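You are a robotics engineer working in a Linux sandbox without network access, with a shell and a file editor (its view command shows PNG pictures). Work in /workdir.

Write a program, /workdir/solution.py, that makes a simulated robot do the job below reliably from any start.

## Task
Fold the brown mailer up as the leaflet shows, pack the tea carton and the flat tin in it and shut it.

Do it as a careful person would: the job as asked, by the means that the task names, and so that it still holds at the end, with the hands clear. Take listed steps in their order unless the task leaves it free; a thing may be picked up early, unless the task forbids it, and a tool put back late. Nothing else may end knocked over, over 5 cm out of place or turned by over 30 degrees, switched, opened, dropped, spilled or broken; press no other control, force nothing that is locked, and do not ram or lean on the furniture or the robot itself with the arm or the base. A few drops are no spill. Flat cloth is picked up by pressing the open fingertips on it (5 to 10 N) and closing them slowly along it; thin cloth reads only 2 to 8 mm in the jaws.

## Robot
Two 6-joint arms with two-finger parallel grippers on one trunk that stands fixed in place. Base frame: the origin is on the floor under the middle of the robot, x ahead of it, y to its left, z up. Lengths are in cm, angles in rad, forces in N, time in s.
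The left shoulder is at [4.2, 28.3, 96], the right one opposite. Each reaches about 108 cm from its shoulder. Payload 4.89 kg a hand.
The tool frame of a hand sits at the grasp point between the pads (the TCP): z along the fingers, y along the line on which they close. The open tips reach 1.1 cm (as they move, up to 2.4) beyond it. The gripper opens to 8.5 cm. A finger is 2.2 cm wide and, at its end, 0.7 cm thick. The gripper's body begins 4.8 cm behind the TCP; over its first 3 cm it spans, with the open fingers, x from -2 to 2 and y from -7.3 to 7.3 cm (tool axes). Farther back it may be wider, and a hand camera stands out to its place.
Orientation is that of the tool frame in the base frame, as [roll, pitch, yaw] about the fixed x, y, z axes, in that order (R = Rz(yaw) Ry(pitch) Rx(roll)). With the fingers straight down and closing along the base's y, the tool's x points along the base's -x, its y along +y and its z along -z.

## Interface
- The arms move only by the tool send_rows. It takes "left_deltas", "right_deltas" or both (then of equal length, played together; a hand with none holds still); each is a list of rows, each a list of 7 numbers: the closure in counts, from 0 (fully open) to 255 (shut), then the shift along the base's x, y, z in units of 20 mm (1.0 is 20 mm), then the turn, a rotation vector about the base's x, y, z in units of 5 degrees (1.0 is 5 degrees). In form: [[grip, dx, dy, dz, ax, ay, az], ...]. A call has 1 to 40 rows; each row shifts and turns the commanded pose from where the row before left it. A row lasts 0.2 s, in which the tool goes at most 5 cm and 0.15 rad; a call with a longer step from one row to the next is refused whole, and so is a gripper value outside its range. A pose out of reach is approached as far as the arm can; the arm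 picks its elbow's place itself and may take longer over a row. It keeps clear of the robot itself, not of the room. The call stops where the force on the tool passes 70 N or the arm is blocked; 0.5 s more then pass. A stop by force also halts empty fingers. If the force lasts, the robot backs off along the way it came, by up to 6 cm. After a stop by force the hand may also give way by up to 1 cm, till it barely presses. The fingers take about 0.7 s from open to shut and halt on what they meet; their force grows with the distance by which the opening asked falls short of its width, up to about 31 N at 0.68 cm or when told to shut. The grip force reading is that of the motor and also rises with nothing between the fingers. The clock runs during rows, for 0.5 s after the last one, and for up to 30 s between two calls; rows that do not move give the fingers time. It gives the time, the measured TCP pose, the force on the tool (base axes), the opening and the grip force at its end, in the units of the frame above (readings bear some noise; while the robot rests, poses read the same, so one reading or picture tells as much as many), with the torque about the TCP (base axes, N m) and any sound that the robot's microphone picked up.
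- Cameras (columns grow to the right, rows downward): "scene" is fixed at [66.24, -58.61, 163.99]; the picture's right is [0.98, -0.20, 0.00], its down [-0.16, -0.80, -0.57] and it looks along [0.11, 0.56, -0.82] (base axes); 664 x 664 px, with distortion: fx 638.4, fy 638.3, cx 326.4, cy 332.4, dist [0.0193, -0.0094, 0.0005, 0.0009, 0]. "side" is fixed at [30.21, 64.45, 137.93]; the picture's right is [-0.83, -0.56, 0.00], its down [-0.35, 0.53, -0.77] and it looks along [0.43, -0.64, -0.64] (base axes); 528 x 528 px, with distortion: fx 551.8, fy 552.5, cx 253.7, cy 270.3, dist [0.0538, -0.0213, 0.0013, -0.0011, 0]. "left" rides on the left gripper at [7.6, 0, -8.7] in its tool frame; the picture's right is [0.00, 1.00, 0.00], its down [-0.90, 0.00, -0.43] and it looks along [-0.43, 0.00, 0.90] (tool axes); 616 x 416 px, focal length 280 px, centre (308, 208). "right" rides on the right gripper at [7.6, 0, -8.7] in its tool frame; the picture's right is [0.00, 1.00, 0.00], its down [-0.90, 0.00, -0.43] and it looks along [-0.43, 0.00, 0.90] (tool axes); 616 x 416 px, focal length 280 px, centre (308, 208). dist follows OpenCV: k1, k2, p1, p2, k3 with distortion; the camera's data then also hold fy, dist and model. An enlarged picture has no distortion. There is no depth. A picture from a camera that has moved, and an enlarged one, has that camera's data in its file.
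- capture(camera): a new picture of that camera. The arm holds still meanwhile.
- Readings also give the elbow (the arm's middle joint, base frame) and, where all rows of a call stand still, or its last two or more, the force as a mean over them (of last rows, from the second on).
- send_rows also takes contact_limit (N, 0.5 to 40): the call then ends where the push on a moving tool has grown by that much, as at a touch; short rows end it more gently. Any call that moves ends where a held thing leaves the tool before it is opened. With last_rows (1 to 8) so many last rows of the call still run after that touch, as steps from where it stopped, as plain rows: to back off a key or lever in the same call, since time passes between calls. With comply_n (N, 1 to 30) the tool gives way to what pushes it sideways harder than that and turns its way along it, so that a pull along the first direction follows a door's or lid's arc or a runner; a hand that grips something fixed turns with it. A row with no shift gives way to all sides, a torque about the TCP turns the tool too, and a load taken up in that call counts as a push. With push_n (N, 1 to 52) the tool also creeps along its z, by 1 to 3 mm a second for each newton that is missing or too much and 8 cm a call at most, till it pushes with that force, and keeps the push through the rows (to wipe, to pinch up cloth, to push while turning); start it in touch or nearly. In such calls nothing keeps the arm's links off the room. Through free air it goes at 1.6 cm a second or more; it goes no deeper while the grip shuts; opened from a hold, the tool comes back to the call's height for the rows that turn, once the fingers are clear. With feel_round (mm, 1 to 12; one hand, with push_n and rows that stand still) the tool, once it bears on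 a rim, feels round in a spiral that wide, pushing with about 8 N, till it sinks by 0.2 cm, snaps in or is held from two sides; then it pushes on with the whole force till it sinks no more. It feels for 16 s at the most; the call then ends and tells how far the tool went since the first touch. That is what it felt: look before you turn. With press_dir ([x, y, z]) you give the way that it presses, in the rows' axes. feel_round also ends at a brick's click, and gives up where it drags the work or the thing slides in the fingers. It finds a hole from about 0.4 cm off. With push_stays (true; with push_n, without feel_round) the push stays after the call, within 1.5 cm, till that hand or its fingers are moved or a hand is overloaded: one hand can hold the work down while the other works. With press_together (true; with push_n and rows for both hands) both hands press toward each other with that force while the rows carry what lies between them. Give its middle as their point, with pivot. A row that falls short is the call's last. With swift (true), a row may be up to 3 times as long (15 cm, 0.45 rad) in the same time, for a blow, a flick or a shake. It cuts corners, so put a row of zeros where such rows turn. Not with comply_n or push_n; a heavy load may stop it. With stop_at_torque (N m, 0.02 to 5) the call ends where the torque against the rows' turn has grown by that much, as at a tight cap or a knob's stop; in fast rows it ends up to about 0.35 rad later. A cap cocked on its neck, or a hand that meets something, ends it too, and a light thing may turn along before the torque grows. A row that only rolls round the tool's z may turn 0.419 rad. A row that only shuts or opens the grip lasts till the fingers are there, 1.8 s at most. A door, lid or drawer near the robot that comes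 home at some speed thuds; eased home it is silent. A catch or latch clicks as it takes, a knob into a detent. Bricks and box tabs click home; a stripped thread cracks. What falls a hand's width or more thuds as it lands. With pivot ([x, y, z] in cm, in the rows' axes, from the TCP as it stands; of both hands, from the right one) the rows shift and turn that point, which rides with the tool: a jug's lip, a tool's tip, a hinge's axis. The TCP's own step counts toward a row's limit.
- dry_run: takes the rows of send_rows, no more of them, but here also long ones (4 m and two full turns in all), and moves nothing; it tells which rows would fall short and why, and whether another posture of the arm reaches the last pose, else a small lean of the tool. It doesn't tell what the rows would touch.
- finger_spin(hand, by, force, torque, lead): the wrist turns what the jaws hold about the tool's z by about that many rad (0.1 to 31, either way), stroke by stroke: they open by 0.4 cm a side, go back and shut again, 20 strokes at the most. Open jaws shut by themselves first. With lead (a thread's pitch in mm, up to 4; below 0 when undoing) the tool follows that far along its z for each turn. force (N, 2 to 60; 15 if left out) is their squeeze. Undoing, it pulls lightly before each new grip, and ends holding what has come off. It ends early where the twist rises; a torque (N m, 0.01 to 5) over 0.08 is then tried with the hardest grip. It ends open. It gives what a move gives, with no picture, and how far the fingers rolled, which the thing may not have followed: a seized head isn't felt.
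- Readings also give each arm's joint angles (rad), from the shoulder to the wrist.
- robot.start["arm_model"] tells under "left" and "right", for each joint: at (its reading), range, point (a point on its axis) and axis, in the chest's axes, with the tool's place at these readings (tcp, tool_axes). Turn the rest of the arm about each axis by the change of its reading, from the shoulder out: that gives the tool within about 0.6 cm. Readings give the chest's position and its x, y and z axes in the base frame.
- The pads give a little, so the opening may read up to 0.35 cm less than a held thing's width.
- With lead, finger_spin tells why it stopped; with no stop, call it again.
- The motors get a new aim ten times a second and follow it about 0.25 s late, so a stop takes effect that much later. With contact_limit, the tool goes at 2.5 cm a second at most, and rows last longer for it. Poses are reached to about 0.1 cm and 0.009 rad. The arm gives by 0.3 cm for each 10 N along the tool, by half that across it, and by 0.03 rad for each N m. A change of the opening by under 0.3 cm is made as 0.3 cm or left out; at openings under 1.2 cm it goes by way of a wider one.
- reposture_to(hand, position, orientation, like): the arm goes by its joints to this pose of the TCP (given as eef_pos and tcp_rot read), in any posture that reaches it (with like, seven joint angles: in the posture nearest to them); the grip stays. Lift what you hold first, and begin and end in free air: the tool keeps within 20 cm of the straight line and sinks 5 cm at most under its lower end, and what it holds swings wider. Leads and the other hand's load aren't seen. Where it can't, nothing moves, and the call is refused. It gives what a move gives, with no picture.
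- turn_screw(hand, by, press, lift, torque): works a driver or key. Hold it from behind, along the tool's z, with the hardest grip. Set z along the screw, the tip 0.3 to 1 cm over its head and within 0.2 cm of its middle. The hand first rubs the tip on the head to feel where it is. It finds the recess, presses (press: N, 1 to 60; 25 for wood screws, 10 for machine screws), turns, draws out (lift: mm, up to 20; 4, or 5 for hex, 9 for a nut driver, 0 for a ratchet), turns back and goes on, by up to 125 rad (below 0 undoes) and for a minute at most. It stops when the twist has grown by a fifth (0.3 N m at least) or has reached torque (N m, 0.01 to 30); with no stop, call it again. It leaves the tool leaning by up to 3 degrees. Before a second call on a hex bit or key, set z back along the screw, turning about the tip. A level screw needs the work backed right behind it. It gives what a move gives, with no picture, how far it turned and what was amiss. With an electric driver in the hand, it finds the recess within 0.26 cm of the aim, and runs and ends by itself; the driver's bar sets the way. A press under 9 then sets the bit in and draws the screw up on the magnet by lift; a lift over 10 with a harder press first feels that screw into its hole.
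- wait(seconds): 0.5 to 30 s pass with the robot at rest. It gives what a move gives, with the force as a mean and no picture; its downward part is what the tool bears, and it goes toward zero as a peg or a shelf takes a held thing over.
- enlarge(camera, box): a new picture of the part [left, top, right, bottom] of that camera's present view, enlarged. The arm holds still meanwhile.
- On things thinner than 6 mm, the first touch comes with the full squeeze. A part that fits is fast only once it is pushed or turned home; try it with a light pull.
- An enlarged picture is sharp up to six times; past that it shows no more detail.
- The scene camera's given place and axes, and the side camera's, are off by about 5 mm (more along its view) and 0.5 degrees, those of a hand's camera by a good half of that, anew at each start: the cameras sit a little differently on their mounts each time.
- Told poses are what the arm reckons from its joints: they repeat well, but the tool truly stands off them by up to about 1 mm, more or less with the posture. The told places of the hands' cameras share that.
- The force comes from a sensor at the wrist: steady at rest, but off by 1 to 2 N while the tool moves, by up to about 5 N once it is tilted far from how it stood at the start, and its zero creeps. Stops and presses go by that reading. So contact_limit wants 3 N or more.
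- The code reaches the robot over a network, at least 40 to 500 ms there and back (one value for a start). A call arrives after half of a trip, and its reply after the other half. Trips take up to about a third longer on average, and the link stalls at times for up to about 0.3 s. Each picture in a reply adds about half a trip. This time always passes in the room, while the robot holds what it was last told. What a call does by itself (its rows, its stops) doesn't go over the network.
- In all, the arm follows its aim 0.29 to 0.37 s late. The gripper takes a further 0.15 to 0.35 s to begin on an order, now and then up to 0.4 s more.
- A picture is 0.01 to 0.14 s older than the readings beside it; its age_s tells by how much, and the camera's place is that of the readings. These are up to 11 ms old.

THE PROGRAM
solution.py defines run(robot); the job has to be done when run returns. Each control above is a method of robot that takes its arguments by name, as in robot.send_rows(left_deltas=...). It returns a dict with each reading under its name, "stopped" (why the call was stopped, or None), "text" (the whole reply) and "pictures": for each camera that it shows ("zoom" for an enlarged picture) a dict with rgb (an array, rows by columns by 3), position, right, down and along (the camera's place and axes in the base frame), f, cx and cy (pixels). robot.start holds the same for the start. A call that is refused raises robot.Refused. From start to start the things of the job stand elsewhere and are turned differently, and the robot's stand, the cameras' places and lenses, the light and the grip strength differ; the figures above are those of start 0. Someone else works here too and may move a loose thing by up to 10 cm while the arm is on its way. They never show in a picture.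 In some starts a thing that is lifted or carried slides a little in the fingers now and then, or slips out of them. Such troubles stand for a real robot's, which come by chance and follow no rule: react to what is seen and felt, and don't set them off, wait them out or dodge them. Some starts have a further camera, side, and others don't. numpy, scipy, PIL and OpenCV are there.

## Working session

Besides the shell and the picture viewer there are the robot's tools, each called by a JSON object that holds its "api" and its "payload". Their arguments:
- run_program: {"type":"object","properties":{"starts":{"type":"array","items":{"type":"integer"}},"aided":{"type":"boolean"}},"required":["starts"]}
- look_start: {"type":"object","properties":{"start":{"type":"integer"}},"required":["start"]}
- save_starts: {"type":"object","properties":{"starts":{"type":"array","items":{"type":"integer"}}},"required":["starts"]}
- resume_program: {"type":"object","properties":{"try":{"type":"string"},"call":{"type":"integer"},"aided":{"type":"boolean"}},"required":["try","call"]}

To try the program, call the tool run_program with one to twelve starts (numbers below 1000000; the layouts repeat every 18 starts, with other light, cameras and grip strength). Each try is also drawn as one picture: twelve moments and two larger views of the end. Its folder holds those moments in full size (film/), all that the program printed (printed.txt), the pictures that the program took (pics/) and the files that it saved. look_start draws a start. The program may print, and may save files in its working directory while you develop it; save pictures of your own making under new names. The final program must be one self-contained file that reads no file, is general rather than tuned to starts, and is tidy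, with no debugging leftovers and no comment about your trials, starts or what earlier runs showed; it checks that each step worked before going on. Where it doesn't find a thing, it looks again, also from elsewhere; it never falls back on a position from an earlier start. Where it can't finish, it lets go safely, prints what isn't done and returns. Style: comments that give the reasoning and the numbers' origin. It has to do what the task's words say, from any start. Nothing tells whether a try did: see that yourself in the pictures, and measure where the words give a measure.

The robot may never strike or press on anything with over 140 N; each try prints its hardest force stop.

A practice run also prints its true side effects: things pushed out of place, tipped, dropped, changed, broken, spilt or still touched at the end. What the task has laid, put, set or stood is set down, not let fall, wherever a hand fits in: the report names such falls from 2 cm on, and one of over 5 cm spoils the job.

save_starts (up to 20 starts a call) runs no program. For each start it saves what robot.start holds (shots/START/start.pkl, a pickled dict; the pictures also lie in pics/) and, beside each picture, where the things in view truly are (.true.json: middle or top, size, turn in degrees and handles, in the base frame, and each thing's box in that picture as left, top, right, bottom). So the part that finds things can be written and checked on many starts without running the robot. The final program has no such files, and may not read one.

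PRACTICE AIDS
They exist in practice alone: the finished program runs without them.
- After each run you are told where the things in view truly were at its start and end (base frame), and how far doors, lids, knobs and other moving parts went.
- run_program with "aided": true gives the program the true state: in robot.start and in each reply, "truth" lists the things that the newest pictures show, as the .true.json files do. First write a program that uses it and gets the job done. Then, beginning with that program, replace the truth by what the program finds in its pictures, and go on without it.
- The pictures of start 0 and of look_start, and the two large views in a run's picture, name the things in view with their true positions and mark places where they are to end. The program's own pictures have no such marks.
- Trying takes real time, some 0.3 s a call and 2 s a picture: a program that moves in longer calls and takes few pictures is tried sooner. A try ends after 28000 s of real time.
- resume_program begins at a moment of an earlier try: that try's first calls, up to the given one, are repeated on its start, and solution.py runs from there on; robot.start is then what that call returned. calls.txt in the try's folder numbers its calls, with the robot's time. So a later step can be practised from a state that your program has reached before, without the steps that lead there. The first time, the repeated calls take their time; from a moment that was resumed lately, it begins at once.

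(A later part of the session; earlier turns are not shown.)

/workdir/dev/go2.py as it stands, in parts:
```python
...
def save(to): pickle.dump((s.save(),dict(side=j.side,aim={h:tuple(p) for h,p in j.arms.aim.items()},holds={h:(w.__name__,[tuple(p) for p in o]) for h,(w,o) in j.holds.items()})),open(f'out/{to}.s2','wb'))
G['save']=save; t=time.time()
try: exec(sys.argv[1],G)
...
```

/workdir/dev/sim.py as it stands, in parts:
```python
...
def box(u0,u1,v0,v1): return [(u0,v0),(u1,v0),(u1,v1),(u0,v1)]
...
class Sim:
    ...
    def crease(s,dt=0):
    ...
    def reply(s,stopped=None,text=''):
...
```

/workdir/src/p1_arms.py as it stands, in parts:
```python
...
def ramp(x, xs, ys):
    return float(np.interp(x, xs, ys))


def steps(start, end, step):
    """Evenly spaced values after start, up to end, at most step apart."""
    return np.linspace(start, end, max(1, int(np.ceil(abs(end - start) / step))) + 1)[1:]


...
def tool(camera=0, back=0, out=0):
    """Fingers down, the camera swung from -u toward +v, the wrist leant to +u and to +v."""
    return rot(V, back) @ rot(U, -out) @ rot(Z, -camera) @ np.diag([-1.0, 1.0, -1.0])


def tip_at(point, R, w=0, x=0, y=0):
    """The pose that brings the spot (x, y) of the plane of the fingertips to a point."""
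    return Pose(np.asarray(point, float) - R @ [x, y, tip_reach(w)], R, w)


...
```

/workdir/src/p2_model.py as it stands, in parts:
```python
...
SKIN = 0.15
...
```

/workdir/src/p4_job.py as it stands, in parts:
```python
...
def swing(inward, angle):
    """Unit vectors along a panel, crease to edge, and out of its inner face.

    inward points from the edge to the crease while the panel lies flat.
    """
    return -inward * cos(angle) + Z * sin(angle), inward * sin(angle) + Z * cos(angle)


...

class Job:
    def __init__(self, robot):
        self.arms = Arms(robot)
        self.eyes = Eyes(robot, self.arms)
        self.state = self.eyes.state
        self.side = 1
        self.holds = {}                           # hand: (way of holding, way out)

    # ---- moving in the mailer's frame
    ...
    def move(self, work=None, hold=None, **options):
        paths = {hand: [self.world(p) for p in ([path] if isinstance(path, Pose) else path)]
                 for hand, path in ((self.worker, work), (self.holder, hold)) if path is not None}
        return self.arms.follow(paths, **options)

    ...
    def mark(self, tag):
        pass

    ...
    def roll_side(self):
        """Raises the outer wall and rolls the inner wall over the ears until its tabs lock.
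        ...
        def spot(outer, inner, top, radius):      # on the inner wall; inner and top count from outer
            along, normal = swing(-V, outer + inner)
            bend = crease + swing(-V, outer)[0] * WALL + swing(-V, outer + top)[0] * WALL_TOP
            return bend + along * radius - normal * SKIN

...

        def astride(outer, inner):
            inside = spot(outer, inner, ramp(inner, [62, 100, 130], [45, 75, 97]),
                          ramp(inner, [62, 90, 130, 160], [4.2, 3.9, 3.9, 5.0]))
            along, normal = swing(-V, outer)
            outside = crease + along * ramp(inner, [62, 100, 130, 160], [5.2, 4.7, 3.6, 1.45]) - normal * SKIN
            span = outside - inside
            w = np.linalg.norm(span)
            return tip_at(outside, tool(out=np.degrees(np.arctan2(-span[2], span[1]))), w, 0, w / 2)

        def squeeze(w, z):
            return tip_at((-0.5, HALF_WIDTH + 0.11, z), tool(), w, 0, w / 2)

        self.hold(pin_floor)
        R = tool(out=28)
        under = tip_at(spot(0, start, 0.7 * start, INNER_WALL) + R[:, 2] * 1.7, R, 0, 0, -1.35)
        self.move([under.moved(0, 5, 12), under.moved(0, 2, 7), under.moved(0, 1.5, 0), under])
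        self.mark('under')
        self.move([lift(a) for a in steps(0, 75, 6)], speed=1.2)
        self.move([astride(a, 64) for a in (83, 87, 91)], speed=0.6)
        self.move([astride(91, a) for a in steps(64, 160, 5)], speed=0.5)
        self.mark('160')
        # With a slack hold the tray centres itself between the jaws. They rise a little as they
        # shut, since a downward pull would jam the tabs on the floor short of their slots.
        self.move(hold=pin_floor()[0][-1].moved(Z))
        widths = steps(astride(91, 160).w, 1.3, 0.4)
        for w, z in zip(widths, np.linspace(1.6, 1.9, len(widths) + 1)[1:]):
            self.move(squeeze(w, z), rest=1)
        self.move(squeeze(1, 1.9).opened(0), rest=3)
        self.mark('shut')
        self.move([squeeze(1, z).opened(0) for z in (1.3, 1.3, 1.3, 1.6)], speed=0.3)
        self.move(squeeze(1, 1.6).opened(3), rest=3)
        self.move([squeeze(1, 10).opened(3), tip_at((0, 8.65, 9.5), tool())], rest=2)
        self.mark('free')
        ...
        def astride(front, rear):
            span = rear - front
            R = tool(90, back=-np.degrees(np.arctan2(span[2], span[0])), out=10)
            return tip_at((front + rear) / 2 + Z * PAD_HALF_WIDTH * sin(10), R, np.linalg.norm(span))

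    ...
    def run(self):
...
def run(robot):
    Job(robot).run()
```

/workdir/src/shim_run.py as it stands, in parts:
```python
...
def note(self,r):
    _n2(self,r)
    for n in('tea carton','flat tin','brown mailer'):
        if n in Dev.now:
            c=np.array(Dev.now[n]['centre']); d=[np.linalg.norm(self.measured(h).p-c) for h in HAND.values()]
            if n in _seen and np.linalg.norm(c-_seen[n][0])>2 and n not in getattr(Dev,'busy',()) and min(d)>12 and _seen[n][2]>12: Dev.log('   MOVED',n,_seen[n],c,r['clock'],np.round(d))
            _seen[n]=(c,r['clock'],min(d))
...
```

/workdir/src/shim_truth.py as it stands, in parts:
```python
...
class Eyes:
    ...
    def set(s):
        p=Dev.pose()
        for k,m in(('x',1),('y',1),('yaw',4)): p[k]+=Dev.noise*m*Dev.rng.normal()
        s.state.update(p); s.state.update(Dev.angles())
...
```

```bash
cd /workdir/runs; grep -h -E "pinch:|down:|pry z" 020_start*/log.txt | cut -c1-130 | sort -k2,2 -s | head -50; echo; grep -h -E " top 1" 020_start*/log.txt | cut -c1-170
```

```text
77 down: tip(-5.5 2.2 4.1) w0.33 F(-0.3 0.2 2.0) H1 box(0.2 0.1 0.0 0.0) BW=46
76 down: tip(-5.5 3.1 4.0) w0.28 F(-0.0 -0.4 1.7) H1 box(0.1 -0.0 0.0 0.0) BW=46
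80 down: tip(-5.5 3.0 4.0) w0.29 F(0.4 0.1 1.4) H0 box(0.0 0.1 -0.2 0.0) BW=47
68 down: tip(-5.5 2.9 4.1) w0.29 F(-0.2 0.4 1.7) H0 box(0.0 -0.1 -0.0 1.0) BW=46 FW=88
79 down: tip(-5.4 3.0 4.0) w0.32 F(0.7 -0.1 2.1) H0 box(0.2 0.1 -0.0 0.0) BW=46
70 down: tip(-5.4 3.0 3.9) w0.29 F(-0.2 -0.8 2.1) H1 box(0.2 0.1 0.3 0.0) BW=46
60 pinch: tip(5.2 2.2 15.2) w0.26 F(-1.1 -0.8 1.4) H19 box(5.5 0.1 -0.2 87.0) BW=87 FW=4
60 pinch: tip(5.1 3.1 15.1) w0.28 F(-1.4 -0.9 0.5) H25 box(5.4 -0.1 0.0 88.0) BW=88 FW=3
592 pinch: tip(5.5 3.1 20.2) w0.28 F(1.1 0.1 1.8) H1 box(-0.1 -0.0 0.0 0.0) LFE=86 LW=95 RW=100
63 pinch: tip(5.2 2.9 15.0) w0.29 F(-0.7 0.2 0.5) H25 box(5.4 0.1 -0.2 87.0) BW=87 FW=3
52 pinch: tip(5.1 2.9 14.9) w0.29 F(-0.2 -0.3 -2.7) H27 box(5.4 0.0 0.0 87.0) BW=87 FW=2
546 pinch: tip(6.2 3.0 28.5) w0.00 F(-0.0 1.0 -0.1) H1 box(0.0 0.0 0.0 0.0) LFE=86 LBE=86 RWT=88 RIW=92
62 pinch: tip(5.2 2.9 15.1) w0.28 F(-1.1 -0.2 0.7) H20 box(5.5 0.1 0.2 87.0) BW=87 FW=3
628 pinch: tip(5.5 3.0 20.1) w0.32 F(1.6 1.0 1.7) H1 box(-0.1 0.1 0.0 0.0) LW=93 RW=100 RWT=88
54 pinch: tip(5.2 2.9 15.0) w0.29 F(-1.2 0.1 0.0) H22 box(5.4 -0.1 0.2 87.0) BW=87 FW=3
578 pinch: tip(5.5 3.0 20.1) w0.32 F(-0.9 -1.5 2.8) H10 box(0.0 0.0 0.0 0.0) LW=92 LIW=92 RFE=86 RBE=86 RW=30 ROW=45 RWT=31 RIW=88
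38 pry z=-0.10 k=0.46: tip(-9.2 3.0 0.4) w5.12 F(-7.5 1.1 2.3) H20 box(0.1 0.0 -0.3 0.0) 
37 pry z=-0.06 k=0.36: tip(-9.3 3.0 0.4) w5.16 F(-7.2 -0.3 -0.1) H25 box(-0.1 0.1 -0.1 0.0) 
287 pry z=-0.05 k=0.36: tip(0.1 23.2 -0.0) w0.00 F(-0.6 14.8 3.1) H21 box(0.0 -0.1 0.0 0.0) FW=92 LFE=85 LBE=86 RFE=86 RBE=85
375 pry z=-0.06 k=0.36: tip(0.0 23.2 -0.0) w0.00 F(0.8 14.0 2.1) H19 box(0.0 -0.1 0.0 0.0) BW=88 LFE=86 LBE=86 RFE=85 RBE=85
39 pry z=0.02 k=0.36: tip(-9.2 3.0 0.4) w5.11 F(-9.0 0.6 3.4) H23 box(0.0 0.0 0.0 0.0) 
31 pry z=-0.10 k=0.54: tip(-9.2 2.9 0.3) w5.17 F(-8.7 -0.1 2.0) H28 box(0.0 0.0 0.0 0.0) 
268 pry z=-0.15 k=0.36: tip(-0.0 23.2 -0.1) w0.00 F(-0.7 13.7 3.6) H23 box(0.0 0.0 0.0 0.0) BW=88 FW=75 LFE=99 LBE=85 RFE=86 RBE=8
352 pry z=-0.10 k=0.36: tip(-0.0 23.2 -0.1) w0.00 F(1.0 15.2 3.2) H20 box(-0.0 -0.1 0.0 0.0) BW=87 FW=81 LBE=86 RFE=85 RBE=85
39 pry z=-0.15 k=0.47: tip(-9.1 3.0 0.4) w5.12 F(-7.5 1.3 1.7) H21 box(0.1 0.1 0.1 0.0) 
299 pry z=-0.08 k=0.36: tip(0.1 23.1 -0.0) w0.00 F(-0.5 16.8 3.4) H21 box(0.0 -0.2 -1.0 0.0) BW=92 LFE=87 LBE=86 RFE=86 RBE=86
393 pry z=-0.05 k=0.36: tip(-0.0 23.2 -0.0) w0.00 F(-0.5 14.1 3.5) H21 box(0.0 -0.1 0.0 0.0) RFE=86 RBE=86
32 pry z=-0.06 k=0.36: tip(-9.2 2.9 0.4) w5.13 F(-5.9 0.5 2.8) H22 box(0.0 0.0 -0.2 0.0) 
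281 pry z=-0.10 k=0.36: tip(0.1 23.2 -0.0) w0.00 F(-0.0 11.9 4.0) H23 box(-0.0 -0.1 0.0 0.0) LFE=-4 LBE=87 RFE=84 RBE=86
366 pry z=-0.02 k=0.36: tip(0.0 23.2 -0.0) w0.00 F(0.7 12.6 3.6) H20 box(0.0 0.0 0.0 0.0) FW=81 LFE=-13 LBE=87 RFE=84 RBE=86

111 top 160: tip(-1.8 2.8 3.0) w0.00 F(-4.3 1.9 20.3) H27 box(0.2 0.0 -0.5 0.0) BW=43 FW=149 LFE=-28 RFE=-28
158 top 162: tip(1.9 -0.0 2.6) w0.00 F(1.8 -0.1 22.6) H26 box(0.0 0.0 0.0 0.0) BW=150 LFE=-26 LBE=-33 RBE=-33
109 top 158: tip(-1.8 2.9 3.1) w0.00 F(-3.5 2.7 20.5) H28 box(0.1 -0.1 0.0 0.0) BW=44 FW=149 LFE=-27 RFE=-27
154 top 156: tip(2.1 -0.0 3.0) w0.00 F(1.9 -0.1 21.3) H31 box(0.0 0.0 0.0 0.0) BW=145 LFE=-25 LBE=-17 RBE=-17
118 top 158: tip(-1.8 2.8 3.0) w0.00 F(-5.2 3.0 22.0) H34 box(0.0 0.0 -0.2 0.0) BW=46 FW=150 LFE=-30 RFE=-30
167 top 160: tip(2.2 0.0 2.5) w0.00 F(2.6 2.3 23.9) H34 box(0.0 0.0 -0.2 0.0) BW=149 FW=93 LBE=-27 RFE=-30 RBE=-27
100 top 162: tip(-1.9 2.7 2.8) w0.00 F(-3.3 2.3 22.8) H32 box(0.1 0.0 -0.2 0.0) BW=45 FW=150 LFE=-32 RFE=-32
142 top 156: tip(2.2 0.1 2.9) w0.00 F(4.6 -1.2 23.6) H31 box(0.0 0.0 -0.2 0.0) BW=145 FW=93 LFE=-31 LBE=-17 RBE=-17
113 top 156: tip(-1.9 2.7 3.3) w0.00 F(-4.4 2.6 20.8) H30 box(0.2 0.0 -0.2 0.0) BW=45 FW=146 LFE=-19 RFE=-19
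160 top 160: tip(2.0 0.1 2.7) w0.00 F(2.8 1.1 22.3) H29 box(0.0 0.0 0.0 0.0) BW=149 LFE=-16 LBE=-27 RBE=-27
103 top 157: tip(-1.8 2.7 3.1) w0.00 F(-3.2 1.7 20.1) H31 box(0.1 0.0 0.2 0.0) BW=45 FW=149 LFE=-26 RFE=-26
148 top 161: tip(2.2 -0.1 2.6) w0.00 F(1.4 0.6 23.2) H32 box(0.0 0.0 0.2 0.0) BW=148 LBE=-25 RFE=-22 RBE=-25
```

```bash
cd /workdir/runs; for s in 0 20 27 8 31; do echo == $s; awk '/pry z/{n++} n>=2' 020_start$s/log.txt | grep -v LOOK | cut -c1-175 | sed -e 's/RFE=8[5-7]//;s/RBE=8[5-7]//;s/LFE=8[5-7]//;s/LBE=8[5-7]//' | grep -E "top:|160:|shut:|seat:|HEARD|STOP|Error|Trouble" | cut -c1-150 | head -16; done
```

```text
== 0
== 20
295 top: tip(0.1 18.6 5.2) w0.00 F(1.2 1.1 -0.9) H21 box(0.0 -0.1 0.0 0.0) FW=92   LWT=14 LIW=60  
   STOP stopped in row 20 (left hand): the held thing left the tool; the commanded pose is now the measured one
328 160: tip(-0.4 7.8 1.8) w2.80 F(1.2 -1.4 4.4) H31 box(0.0 0.0 0.0 0.0) BW=88 LWT=18 LIW=137  
   STOP stopped in row 1 (left hand): the held thing left the tool; the commanded pose is now the measured one
341 shut: tip(-0.5 8.8 1.9) w0.92 F(-0.2 2.0 -2.4) H6 box(0.0 0.1 0.0 1.0) BW=88 LWT=57 LIW=122  
352 seat: tip(-0.1 8.6 6.5) w0.00 F(-4.1 2.4 19.8) H2 box(0.0 0.1 0.0 0.0) BW=88  LOW=51 LWT=31  
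383 top: tip(-0.0 18.6 5.2) w0.00 F(1.7 3.6 0.5) H20 box(0.0 -0.1 0.0 0.0) BW=88     RWT=44 RIW=27
414 160: tip(-0.5 7.8 1.6) w2.72 F(-1.0 -1.5 2.2) H24 box(0.0 -0.1 0.0 0.0) BW=88 LBE=93 LOW=48 LIW=96 RWT=99 RIW=60
424 shut: tip(-0.4 8.7 1.8) w0.96 F(2.3 -1.6 -1.2) H6 box(0.2 -0.1 -0.8 0.0)  LBE=84 LOW=44 LIW=95 RWT=71 RIW=109
   HEARD click, click
436 seat: tip(0.0 8.5 6.5) w0.00 F(-6.7 -0.4 26.1) H2 box(0.3 -0.2 -1.0 0.0)  LBE=84 LOW=44 LIW=94 RWT=92
   STOP stopped in row 6 (right hand): the force on the tool changed by as much as was asked; the commanded pose now lies on the row's line, as far al
== 27
== 8
289 top: tip(0.0 18.6 5.2) w0.00 F(-1.5 0.5 0.0) H23 box(-0.0 -0.2 0.0 0.0) LFE=-4  RFE=84  RWT=15 RIW=59
   STOP stopped in row 20 (right hand): the held thing left the tool; the commanded pose is now the measured one
321 160: tip(-0.4 7.8 1.8) w2.73 F(-0.8 -3.0 3.5) H27 box(0.0 0.0 0.0 0.0) FW=88 LFE=-4  RWT=19 RIW=137
333 shut: tip(-0.5 8.8 1.9) w0.93 F(-0.3 -0.5 -2.4) H7 box(0.0 0.0 -0.5 1.0) FW=88 LFE=-4  RWT=58 RIW=122
344 seat: tip(-0.0 8.7 6.5) w0.00 F(-4.3 2.2 21.9) H6 box(0.0 0.1 -0.2 0.0) FW=88 LFE=-4  RFE=88  ROW=51 RWT=32
373 top: tip(-0.0 18.6 5.2) w0.00 F(0.7 0.3 2.1) H20 box(0.0 -0.1 0.0 0.0) FW=81 LFE=-13  LWT=50 LIW=21 RFE=84 
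405 160: tip(-0.5 7.9 1.6) w2.73 F(-0.2 -1.4 3.1) H25 box(0.2 -0.3 0.2 0.0) FW=85 LFE=-59 LIW=74 RFE=96  ROW=50 RIW=96
415 shut: tip(-0.5 8.7 1.8) w0.93 F(2.6 -1.2 0.4) H7 box(0.3 -0.0 0.8 0.0) FW=87 LFE=-68 LWT=70 LIW=110 RFE=82  ROW=43 RIW=95
   HEARD click, click
426 seat: tip(-0.0 8.7 6.6) w0.00 F(-6.4 -0.5 23.6) H3 box(0.4 -0.0 1.0 0.0) FW=87 LFE=-64 LWT=88 LIW=93 RFE=83  ROW=43 RIW=94
   STOP stopped in row 6 (right hand): the force on the tool changed by as much as was asked; the commanded pose now lies on the row's line, as far al
   STOP stopped in row 5 (left hand): the held thing left the tool; the commanded pose is now the measured one
== 31
275 top: tip(-0.0 18.6 5.1) w0.00 F(0.9 2.4 -0.7) H23 box(0.0 -0.1 -1.0 0.0) BW=88 FW=75 LFE=99  LWT=50 LIW=20  
304 160: tip(-0.4 8.1 2.2) w2.31 F(0.7 8.3 14.7) H24 box(0.0 0.0 0.2 0.0) BW=87 FW=76 LWT=49 LIW=112  
   STOP stopped in row 1 (left hand): the held thing left the tool; the commanded pose is now the measured one
   STOP stopped in row 2 (left hand): the held thing left the tool; the commanded pose is now the measured one
   STOP stopped in row 2 (left hand): the held thing left the tool; the commanded pose is now the measured one
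321 shut: tip(-0.5 8.7 1.9) w0.92 F(0.2 -0.3 -0.2) H3 box(0.0 0.0 -0.2 0.0) BW=87 FW=80 LWT=57 LIW=122  
331 seat: tip(0.1 8.5 6.7) w0.00 F(-4.0 -1.8 23.2) H2 box(-0.0 0.1 -0.2 0.0) BW=87 FW=81 LFE=92  LOW=51 LWT=35 LIW=83  
359 top: tip(-0.0 18.6 5.2) w0.00 F(0.5 2.5 -0.6) H20 box(-0.0 -0.1 0.0 0.0) BW=87 FW=81    RWT=50 RIW=21
389 160: tip(-0.5 8.0 1.5) w2.55 F(0.7 5.7 1.5) H23 box(0.0 0.0 0.0 0.0) BW=86 FW=83 LFE=82  LOW=40 LIW=72 RWT=84 RIW=78
   STOP stopped in row 1 (right hand): the held thing left the tool; the commanded pose is now the measured one
   STOP stopped in row 2 (right hand): the held thing left the tool; the commanded pose is now the measured one
401 shut: tip(-0.5 8.7 1.9) w0.92 F(-0.4 -0.4 0.5) H1 box(-0.0 -0.2 0.0 0.0) BW=86 FW=84 LFE=82  LOW=41 LIW=72 RWT=74 RIW=106
   HEARD click, click
411 seat: tip(0.0 8.5 6.5) w0.00 F(-6.3 -0.7 22.4) H1 box(0.1 -0.2 -0.0 0.0) BW=88 FW=88 LFE=83  LOW=41 LIW=72 RWT=88 RIW=93
```

```bash
cd /workdir/dev; cp ../src/p4_job.py ../src/old_p4_v1.txt; python - <<'E'
import re
s=open('go2.py').read()
s=s.replace("G['save']=save;","""def setang(**k):
    for n,v in k.items():
        n=next(x for x in s.names if ''.join(w[0] for w in x.split()).upper()==n); i=s.names.index(n)
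        s.d.qpos[s.qa[i]]=np.radians(v); s.lo[i]=v; s.hi[i]=max(14.5,v/(s.keep-.085)+14.5) if v>0 else 14.5
    s.crease(); s.run(30); G['Dev'].note(s.reply()); j.eyes.set()
G['setang']=setang; G['save']=save;""")
open('go2.py','w').write(s)
E
python go2.py 'print(j.side); setang(LWT=1,LIW=31); j.roll_side()' n=16 from=s4 view=0,10,13 2>&1 | cut -c1-170; ls out/*.s2
```

```text
1
209 under: tip(-0.5 21.6 1.3) w0.00 F(0.0 0.0 -0.0) H38 box(-0.0 -0.0 -0.0 0.0) BW=87 FW=85 LFE=84 LBE=88 LWT=2 LIW=34 RFE=88 RBE=87
  !! ARMS t=216.9 ('near link cam', np.float64(1.3))
219 160: tip(-0.5 7.9 1.8) w2.64 F(0.2 1.5 4.4) H38 box(-0.0 -0.0 0.0 0.0) BW=86 FW=84 LWT=23 LIW=136 RFE=88 RBE=87
225 shut: tip(-0.5 8.6 1.8) w1.38 F(-0.6 -3.7 -3.5) H7 box(-0.1 0.1 -0.2 0.1) BW=87 FW=84 LWT=42 LIW=131 RFE=88 RBE=86
230 free: tip(0.0 8.6 9.5) w0.00 F(0.0 0.0 -0.0) H6 box(-0.1 0.0 -0.1 0.0) BW=84 FW=84 LFE=85 LBE=88 LOW=49 LWT=21 LIW=80 RFE=87 RBE=86
233 seat: tip(0.0 8.6 6.7) w0.00 F(0.4 -1.4 36.4) H6 box(-0.1 0.0 -0.1 0.0) BW=83 FW=84 LFE=86 LOW=41 LWT=26 LIW=96 RFE=87 RBE=86
239 LOOK: tip(-4.8 14.2 26.7) w0.00 F(0.0 0.0 -0.0) H0 box(0.0 0.0 0.0 0.1) BW=86 FW=83 LFE=85 LBE=88 LOW=44 LWT=19 LIW=80 RFE=87 RBE=86
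real 12 s, sim 239 s, max force 39
out/s0.s2
out/s1.s2
out/s2.s2
out/s3.s2
out/s4.s2
out/s5.s2
out/s6.s2
out/s7.s2
out/s8.s2
out/s9.s2
```

```bash
cd /workdir/dev; python - <<'E'
s=open('../src/p4_job.py').read()
old=s[s.index("        def astride(outer, inner):"):s.index("        def squeeze(w, z):")]
new='''        def astride(outer, inner, radius):
            inside = spot(outer, inner, ramp(inner, [62, 100, 130], [45, 75, 97]), radius)
            along, normal = swing(-V, outer)
            outside = crease + along * ramp(inner, [62, 100, 130, 160], [5.2, 4.7, 3.6, 1.45]) - normal * SKIN
            span = outside - inside
            w = np.linalg.norm(span)
            return tip_at(outside, tool(out=np.degrees(np.arctan2(-span[2], span[1]))), w, 0, w / 2)

'''
s=s.replace(old,new)
s=s.replace('''        self.move([astride(a, 64) for a in (83, 87, 91)], speed=0.6)
        self.move([astride(91, a) for a in steps(64, 160, 5)], speed=0.5)
''','''        self.move([astride(a, 64, 4.2) for a in (83, 87, 91)], speed=0.6)
        self.mark('a')
        self.move([astride(91, 64, r) for r in steps(4.2, RR[0], 0.5)], speed=0.5)
        self.mark('b')
        self.move([astride(91, a, ramp(a, [64, 85, 105, 130, 160], RR)) for a in steps(64, 85, 4)], speed=0.5)
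        self.mark('85')
        self.move([astride(91, a, ramp(a, [64, 85, 105, 130, 160], RR)) for a in steps(85, 105, 4)], speed=0.5)
        self.mark('105')
        self.move([astride(91, a, ramp(a, [64, 85, 105, 130, 160], RR)) for a in steps(105, 130, 4)], speed=0.5)
        self.mark('130')
        self.move([astride(91, a, ramp(a, [64, 85, 105, 130, 160], RR)) for a in steps(130, 160, 4)], speed=0.5)
''').replace("astride(91, 160).w","astride(91, 160, 5).w")
s=s.replace("class Job:","RR = [1.4, 1.9, 2.6, 3.8, 5]\nclass Job:")
open('../src/p4_job.py','w').write(s)
E
python go2.py 'setang(LWT=1,LIW=31); j.roll_side()' n=16 from=s4 view=0,5,11 con=1 2>&1 | cut -c1-200
```

```text
209 under: tip(-0.5 21.6 1.3) w0.00 F(0.0 0.0 -0.0) H38 box(-0.0 -0.0 -0.0 0.0) BW=87 FW=85 LFE=84 LBE=88 LWT=2 LIW=34 RFE=88 RBE=87
      {base-rightbp: 38.4}
215 a: tip(-0.5 7.0 7.1) w5.58 F(-0.1 2.5 1.2) H38 box(-0.0 -0.0 0.1 0.0) BW=87 FW=84 LWT=11 LIW=58 RFE=88 RBE=87
      {base-rightbp: 38.3, left_front_ear-left_outer_wall: 1.1, left_back_ear-left_outer_wall: 0.9, leftap-left_outer_wall: 1.5, leftbp-left_inner_wall: 1.6}
216 b: tip(-0.5 8.3 6.6) w2.94 F(0.0 1.9 4.1) H38 box(-0.0 -0.0 0.0 0.0) BW=86 FW=84 LWT=11 LIW=62 RFE=88 RBE=87
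      {base-rightbp: 38.3, left_front_ear-left_outer_wall: 0.4, left_back_ear-left_outer_wall: 0.8, leftap-left_outer_wall: 2.7, leftbp-left_inner_wall: 5.1}
218 85: tip(-0.5 7.9 6.2) w3.21 F(0.0 3.0 5.2) H38 box(-0.0 -0.0 0.0 0.0) BW=86 FW=84 LWT=21 LIW=70 RFE=88 RBE=87
      {base-rightbp: 38.3, left_front_ear-left_outer_wall: 1.5, left_back_ear-left_outer_wall: 2.1, leftap-left_outer_wall: 0.5, leftbp-left_inner_wall: 4.8}
220 105: tip(-0.5 7.5 5.5) w3.56 F(0.1 3.1 5.2) H38 box(-0.0 -0.0 0.0 0.0) BW=86 FW=84 LWT=38 LIW=71 RFE=88 RBE=87
      {base-rightbp: 38.3, left_front_ear-left_outer_wall: 1.2, left_back_ear-left_outer_wall: 1.7, leftap-left_outer_wall: 2.5, leftbp-left_inner_wall: 3.4}
  !! ARMS t=220.8 ('near link cam', np.float64(1.2))
222 130: tip(-0.5 7.3 4.0) w3.81 F(0.1 2.4 4.2) H38 box(-0.0 -0.0 0.0 0.0) BW=87 FW=84 LWT=63 LIW=70 RFE=88 RBE=87
      {base-rightbp: 38.3, left_front_ear-left_outer_wall: 0.9, left_back_ear-left_outer_wall: 0.5, leftap-left_outer_wall: 3.1, leftbp-left_inner_wall: 2.3}
224 160: tip(-0.5 8.0 1.7) w2.65 F(-0.1 3.5 4.0) H38 box(-0.0 -0.0 0.0 0.0) BW=86 FW=84 LWT=83 LIW=78 RFE=88 RBE=87
      {base-rightbp: 38.3, leftap-left_outer_wall: 5.0, leftbp-left_inner_wall: 2.0}
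229 shut: tip(-0.5 8.6 1.8) w1.22 F(-0.7 -1.7 -2.5) H7 box(-0.1 0.0 -0.1 0.4) BW=86 FW=84 LWT=83 LIW=94 RFE=88 RBE=87
      {base-left_inner_wall: 42.6, base-rightbp: 7.0, left_front_ear-left_outer_wall: 0.7, left_front_ear-left_inner_wall: 2.2, left_back_ear-left_outer_wall: 0.8, left_back_ear-left_inner_wall: 3.6, 
234 free: tip(0.0 8.7 9.5) w0.00 F(0.0 0.0 -0.0) H6 box(-0.1 -0.1 -0.1 0.0) BW=86 FW=84 RFE=88 RBE=87
      {base-rightbp: 5.9}
238 seat: tip(-0.0 8.6 6.6) w0.00 F(-0.0 -0.5 31.8) H6 box(-0.1 -0.1 -0.1 0.0) BW=86 FW=84 RFE=88 RBE=87
      {base-rightbp: 5.9, left_wall_top-leftap: 25.8, left_wall_top-leftbp: 5.9}
244 LOOK: tip(-4.9 14.3 26.7) w0.00 F(0.0 0.0 -0.0) H0 box(0.0 0.0 0.0 0.0) BW=86 FW=84 RFE=88 RBE=87
real 15 s, sim 244 s, max force 39
```

View /workdir/dev/out/a.png

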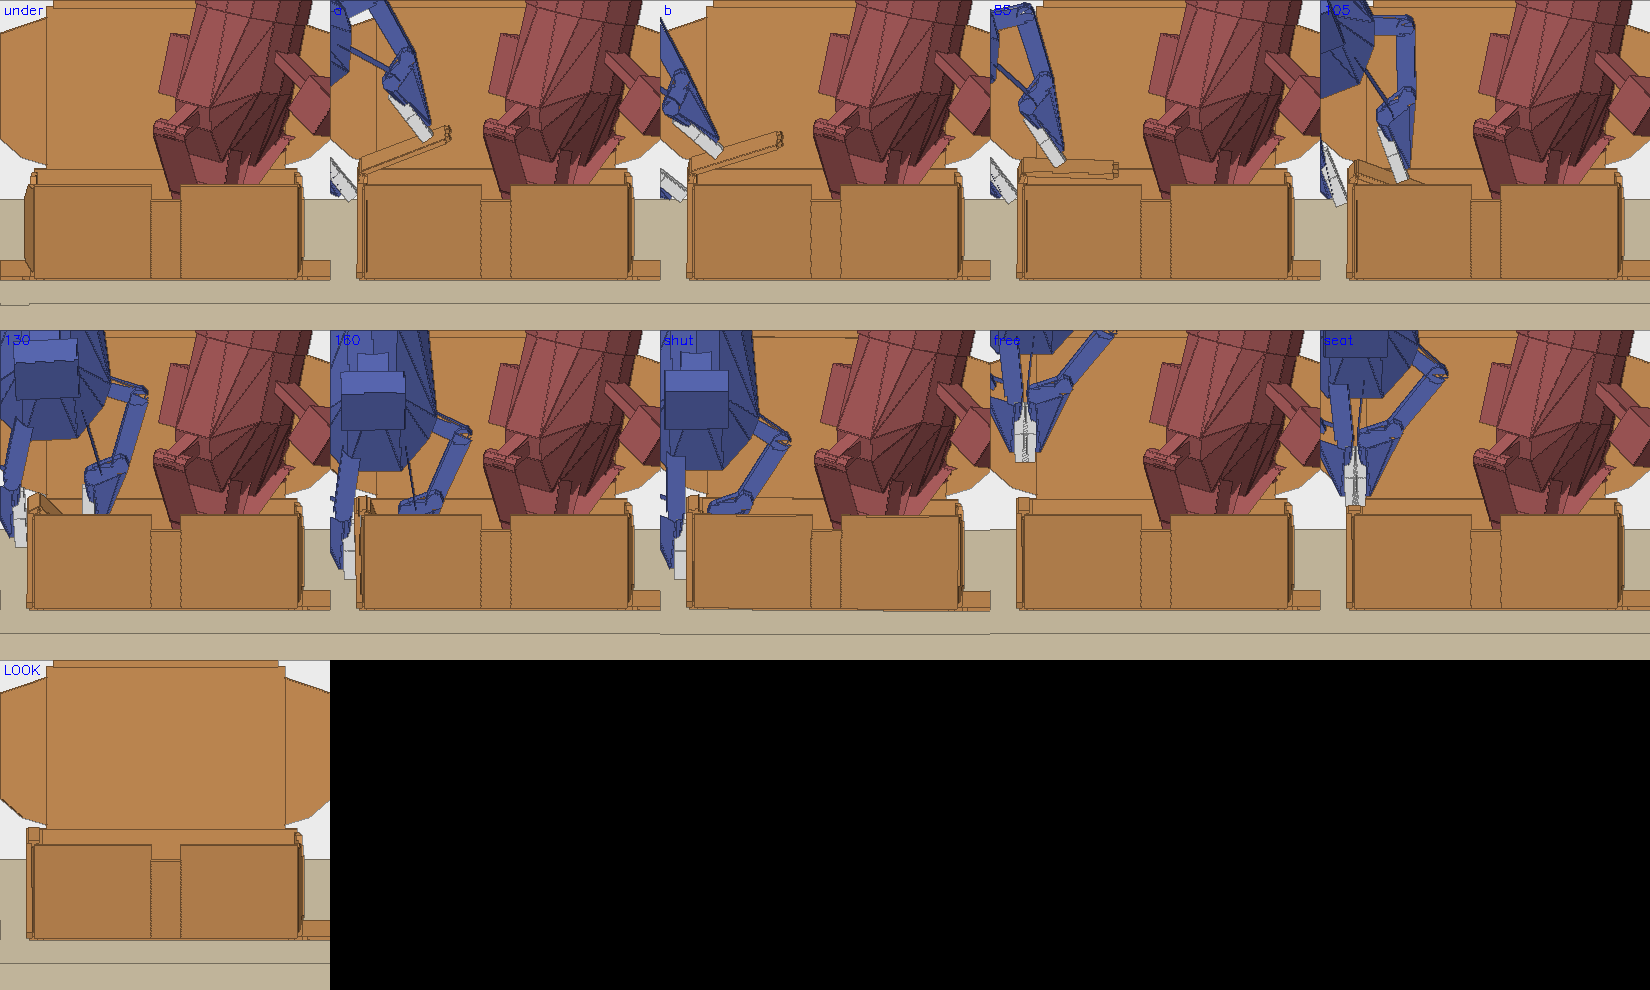

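```bash
cd /workdir/dev; t(){ python go2.py "RR[:]=$1; setang($2); j.roll_side()" n=16 from=s4 out=b 2>&1 | grep -E " (b|85|105|130|160|shut|LOOK):" | sed -e 's/tip([^)]*)//;s/box([^)]*)//;s/RFE=.*//;s/BW=.. FW=..//' | tr '\n' '|' | cut -c1-520; echo; }; (t "[1.3,1.5,1.9,2.8,5]" LWT=1,LIW=31;  t "[1.3,1.5,1.9,2.8,5]" LWT=25,LIW=9 ) > /tmp/a & (t "[1.4,1.9,2.6,3.8,5]" LWT=25,LIW=9; t "[1.4,1.7,2.2,3.4,5]" LWT=0,LIW=36) > /tmp/b; wait; cat /tmp/a /tmp/b
```

```text
216 b:  w2.85 F(0.0 1.9 4.4) H38   LWT=11 LIW=62 |218 85:  w2.87 F(0.0 2.9 5.8) H38   LWT=25 LIW=67 |220 105:  w3.02 F(0.0 3.1 6.0) H38   LWT=44 LIW=66 |222 130:  w3.14 F(0.1 2.6 5.2) H38   LWT=67 LIW=66 |224 160:  w2.65 F(-0.0 3.3 4.0) H38   LWT=92 LIW=69 |229 shut:  w1.23 F(-0.7 -1.6 -2.5) H7   LWT=83 LIW=94 |244 LOOK:  w0.00 F(0.0 0.0 -0.0) H0   |

216 b:  w2.81 F(0.1 2.3 3.0) H38   LWT=45 LIW=16 |218 85:  w2.85 F(0.1 3.3 4.5) H38   LWT=61 LIW=21 |220 105:  w3.00 F(0.0 3.3 5.5) H38   LWT=79 LIW=22 |222 130:  w3.15 F(0.1 2.6 6.8) H38   LWT=97 LIW=31 |224 160:  w2.64 F(0.1 2.3 4.0) H38   LWT=97 LIW=64 |229 shut:  w1.30 F(-0.4 -2.5 -2.5) H7   LWT=83 LIW=93 |244 LOOK:  w0.00 F(0.0 0.0 -0.0) H0   LWT=83 LIW=94 RBE=87|

216 b:  w2.91 F(0.1 2.2 2.8) H38   LWT=45 LIW=17 |218 85:  w3.19 F(0.1 3.3 4.1) H38   LWT=61 LIW=22 |220 105:  w3.53 F(0.0 3.3 4.9) H38   LWT=79 LIW=24 |222 130:  w3.81 F(0.1 2.4 5.3) H38   LWT=96 LIW=33 |224 160:  w2.64 F(-0.0 2.4 4.0) H38   LWT=96 LIW=64 |229 shut:  w1.25 F(-0.5 -1.7 -2.4) H7   LWT=83 LIW=93 |244 LOOK:  w0.00 F(0.0 0.0 -0.0) H0   |

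216 b:  w2.94 F(0.1 2.0 3.4) H38   LWT=8 LIW=66 |218 85:  w3.04 F(0.1 2.9 5.3) H38   LWT=15 LIW=77 |220 105:  w3.25 F(0.0 2.9 5.8) H38   LWT=18 LIW=93 |222 130:  w3.51 F(0.1 2.7 4.8) H38   LWT=16 LIW=117 |224 160:  w2.64 F(0.1 1.7 4.4) H38   LWT=23 LIW=136 |229 shut:  w1.39 F(-0.6 -3.7 -3.4) H7   LWT=42 LIW=131 |244 LOOK:  w0.00 F(0.0 0.0 -0.0) H0   LFE=85 LBE=88 LOW=44 LWT=17 LIW=80 |
```

```bash
cd /workdir/dev; python - <<'E'
s=open('../src/p4_job.py').read()
s=s.replace("""[5.2, 4.7, 3.6, 1.45]) - normal * SKIN
""","""[5.2, 4.7, 3.6, 1.45]) - normal * SKIN
            outside += V * ramp(radius, [0.7, 2.2], [1.2, 0])
""")
open('../src/p4_job.py','w').write(s)
E
cat > /tmp/t.sh <<'E'
t(){ python go2.py "RR[:]=$1; setang($2); j.roll_side()" n=16 from=s4 out=${3:-b} view=0,5,11 $4 2>&1 | grep -E " (b|85|105|130|160|shut|LOOK):" | sed -e 's/tip([^)]*)//;s/box([^)]*)//;s/RFE=.*//;s/BW=.. FW=..//' | tr '\n' '|' | cut -c1-520; echo; }
E
. /tmp/t.sh; R="[.7,1.0,1.9,3.2,5]"; (t $R LWT=1,LIW=31;  t $R LWT=25,LIW=9 ) > /tmp/a & (t $R LWT=0,LIW=45 c; t $R LWT=0,LIW=36 a) > /tmp/b; wait; cat /tmp/a /tmp/b
```

```text
217 b:  w3.07 F(-0.7 0.4 4.8) H38   LFE=87 LBE=88 LOW=79 LWT=15 LIW=79 |218 85:  w3.24 F(-1.0 0.2 4.7) H38   LFE=88 LBE=88 LOW=83 LWT=15 LIW=86 |220 105:  w3.23 F(-0.2 0.6 4.9) H38   LWT=16 LIW=96 |222 130:  w3.37 F(0.1 2.6 4.9) H38   LWT=14 LIW=119 |224 160:  w2.66 F(0.2 1.1 5.8) H38   LWT=22 LIW=136 |229 shut:  w1.40 F(-0.4 -1.7 -3.0) H6   LWT=42 LIW=131 |244 LOOK:  w0.00 F(0.0 0.0 -0.0) H0   LFE=85 LBE=88 LOW=44 LWT=16 LIW=81 |

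217 b:  w3.07 F(-0.7 0.4 4.5) H38   LFE=87 LBE=88 LOW=79 LWT=61 LIW=24 |218 85:  w3.24 F(-1.0 0.3 4.3) H38   LFE=88 LBE=88 LOW=82 LWT=69 LIW=23 |220 105:  w3.23 F(-0.6 -0.0 4.1) H38   LWT=79 LIW=23 |222 130:  w3.38 F(0.1 2.6 6.3) H38   LWT=96 LIW=33 |224 160:  w2.64 F(0.0 2.3 4.0) H38   LWT=96 LIW=65 |229 shut:  w1.34 F(-0.3 -3.0 -2.6) H7   LWT=83 LIW=92 |244 LOOK:  w0.00 F(0.0 0.0 -0.0) H0   LWT=83 LIW=93 |

216 b:  w3.03 F(0.0 0.0 -0.0) H38   LFE=85 LBE=88 LIW=46 |218 85:  w3.20 F(0.0 0.0 -0.0) H38   LFE=85 LBE=88 LIW=46 |219 105:  w3.20 F(-0.1 0.1 0.0) H38   LFE=85 LBE=88 LIW=46 |221 130:  w3.30 F(-0.1 0.2 0.0) H38   LFE=88 LBE=88 LIW=46 |223 160:  w2.55 F(-0.1 0.2 0.0) H38   LFE=87 LBE=88 LIW=46 |229 shut:  w0.30 F(0.2 0.2 0.0) H6   LIW=46 RBE=87|244 LOOK:  w0.00 F(0.0 0.0 -0.0) H0   LFE=85 LBE=88 LIW=46 RBE=87|

217 b:  w3.07 F(-0.7 0.4 4.7) H38   LFE=87 LBE=88 LOW=79 LWT=13 LIW=81 |218 85:  w3.24 F(-0.9 0.2 4.7) H38   LFE=88 LBE=88 LOW=83 LWT=13 LIW=88 |220 105:  w3.23 F(-0.2 0.6 4.9) H38   LWT=14 LIW=97 |222 130:  w3.37 F(0.1 2.7 4.8) H38   LWT=12 LIW=121 |224 160:  w2.66 F(0.2 1.1 5.9) H38   LWT=22 LIW=136 |229 shut:  w1.40 F(-0.3 -1.6 -3.0) H6   LWT=42 LIW=131 |244 LOOK:  w0.00 F(0.0 0.0 -0.0) H0   LFE=84 LBE=88 LOW=44 LWT=17 LIW=81 |
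```

```bash
cd /workdir/dev; sed -i '/outside += V \* ramp(radius/d' ../src/p4_job.py
. /tmp/t.sh; R="[.7,1.0,1.7,2.8,5]"; Q="[1.0,1.2,1.7,2.8,5]"; (t $R LWT=0,LIW=36 a con=1;  t $R LWT=25,LIW=9 ) > /tmp/a & (t $Q LWT=0,LIW=36 c; t $Q LWT=0,LIW=41 d) > /tmp/b; wait; cat /tmp/a /tmp/b
```

```text
217 b:  w2.37 F(0.0 1.6 6.1) H38   LWT=8 LIW=67 |218 85:  w2.50 F(-0.0 3.5 7.5) H38   LWT=20 LIW=73 |220 105:  w2.88 F(0.0 2.9 6.6) H38   LWT=34 LIW=77 RBE=87|222 130:  w3.14 F(0.1 2.6 5.3) H38   LWT=57 LIW=77 |224 160:  w2.65 F(-0.0 3.6 4.2) H38   LOW=88 LWT=80 LIW=81 |229 shut:  w1.30 F(-0.4 -2.9 -2.4) H7   LWT=83 LIW=93 |244 LOOK:  w0.00 F(0.0 0.0 -0.0) H0   LWT=83 LIW=94 |

217 b:  w2.30 F(0.1 2.1 4.6) H38   LWT=44 LIW=14 |218 85:  w2.45 F(0.1 4.6 5.6) H38   LWT=60 LIW=19 |220 105:  w2.87 F(0.0 3.2 5.6) H38   LWT=79 LIW=22 |222 130:  w3.14 F(0.1 2.5 6.8) H38   LWT=97 LIW=31 |224 160:  w2.64 F(0.0 2.2 3.9) H38   LWT=96 LIW=64 |229 shut:  w1.35 F(-0.4 -2.9 -2.5) H7   LWT=84 LIW=92 RBE=87|244 LOOK:  w0.00 F(0.0 0.0 -0.0) H0   LWT=83 LIW=93 RBE=87|

217 b:  w2.59 F(0.0 1.8 4.7) H38   LWT=8 LIW=67 |218 85:  w2.64 F(0.0 3.2 6.8) H38   LWT=19 LIW=75 |220 105:  w2.88 F(0.0 2.9 6.7) H38   LWT=33 LIW=78 |222 130:  w3.14 F(0.1 2.6 5.3) H38   LWT=56 LIW=78 |224 160:  w2.65 F(-0.1 3.6 4.2) H38   LOW=88 LWT=79 LIW=82 |229 shut:  w1.28 F(-0.6 -2.7 -2.1) H7   LWT=83 LIW=93 |244 LOOK:  w0.00 F(0.0 0.0 -0.0) H0   |

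216 b:  w2.45 F(0.0 0.2 0.2) H38   LFE=87 LBE=88 LIW=41 |218 85:  w2.62 F(-0.0 0.2 0.1) H38   LFE=87 LBE=88 LIW=41 |219 105:  w2.83 F(-0.1 0.2 0.0) H38   LFE=88 LBE=88 LIW=41 |221 130:  w3.07 F(-0.1 0.2 0.1) H38   LFE=88 LBE=88 LIW=41 |223 160:  w2.55 F(-0.1 0.2 0.1) H38   LFE=87 LBE=88 LIW=41 |229 shut:  w0.30 F(0.2 0.2 0.0) H6   LIW=41 |244 LOOK:  w0.00 F(0.0 0.0 -0.0) H0   LFE=85 LBE=88 LIW=41 |
```

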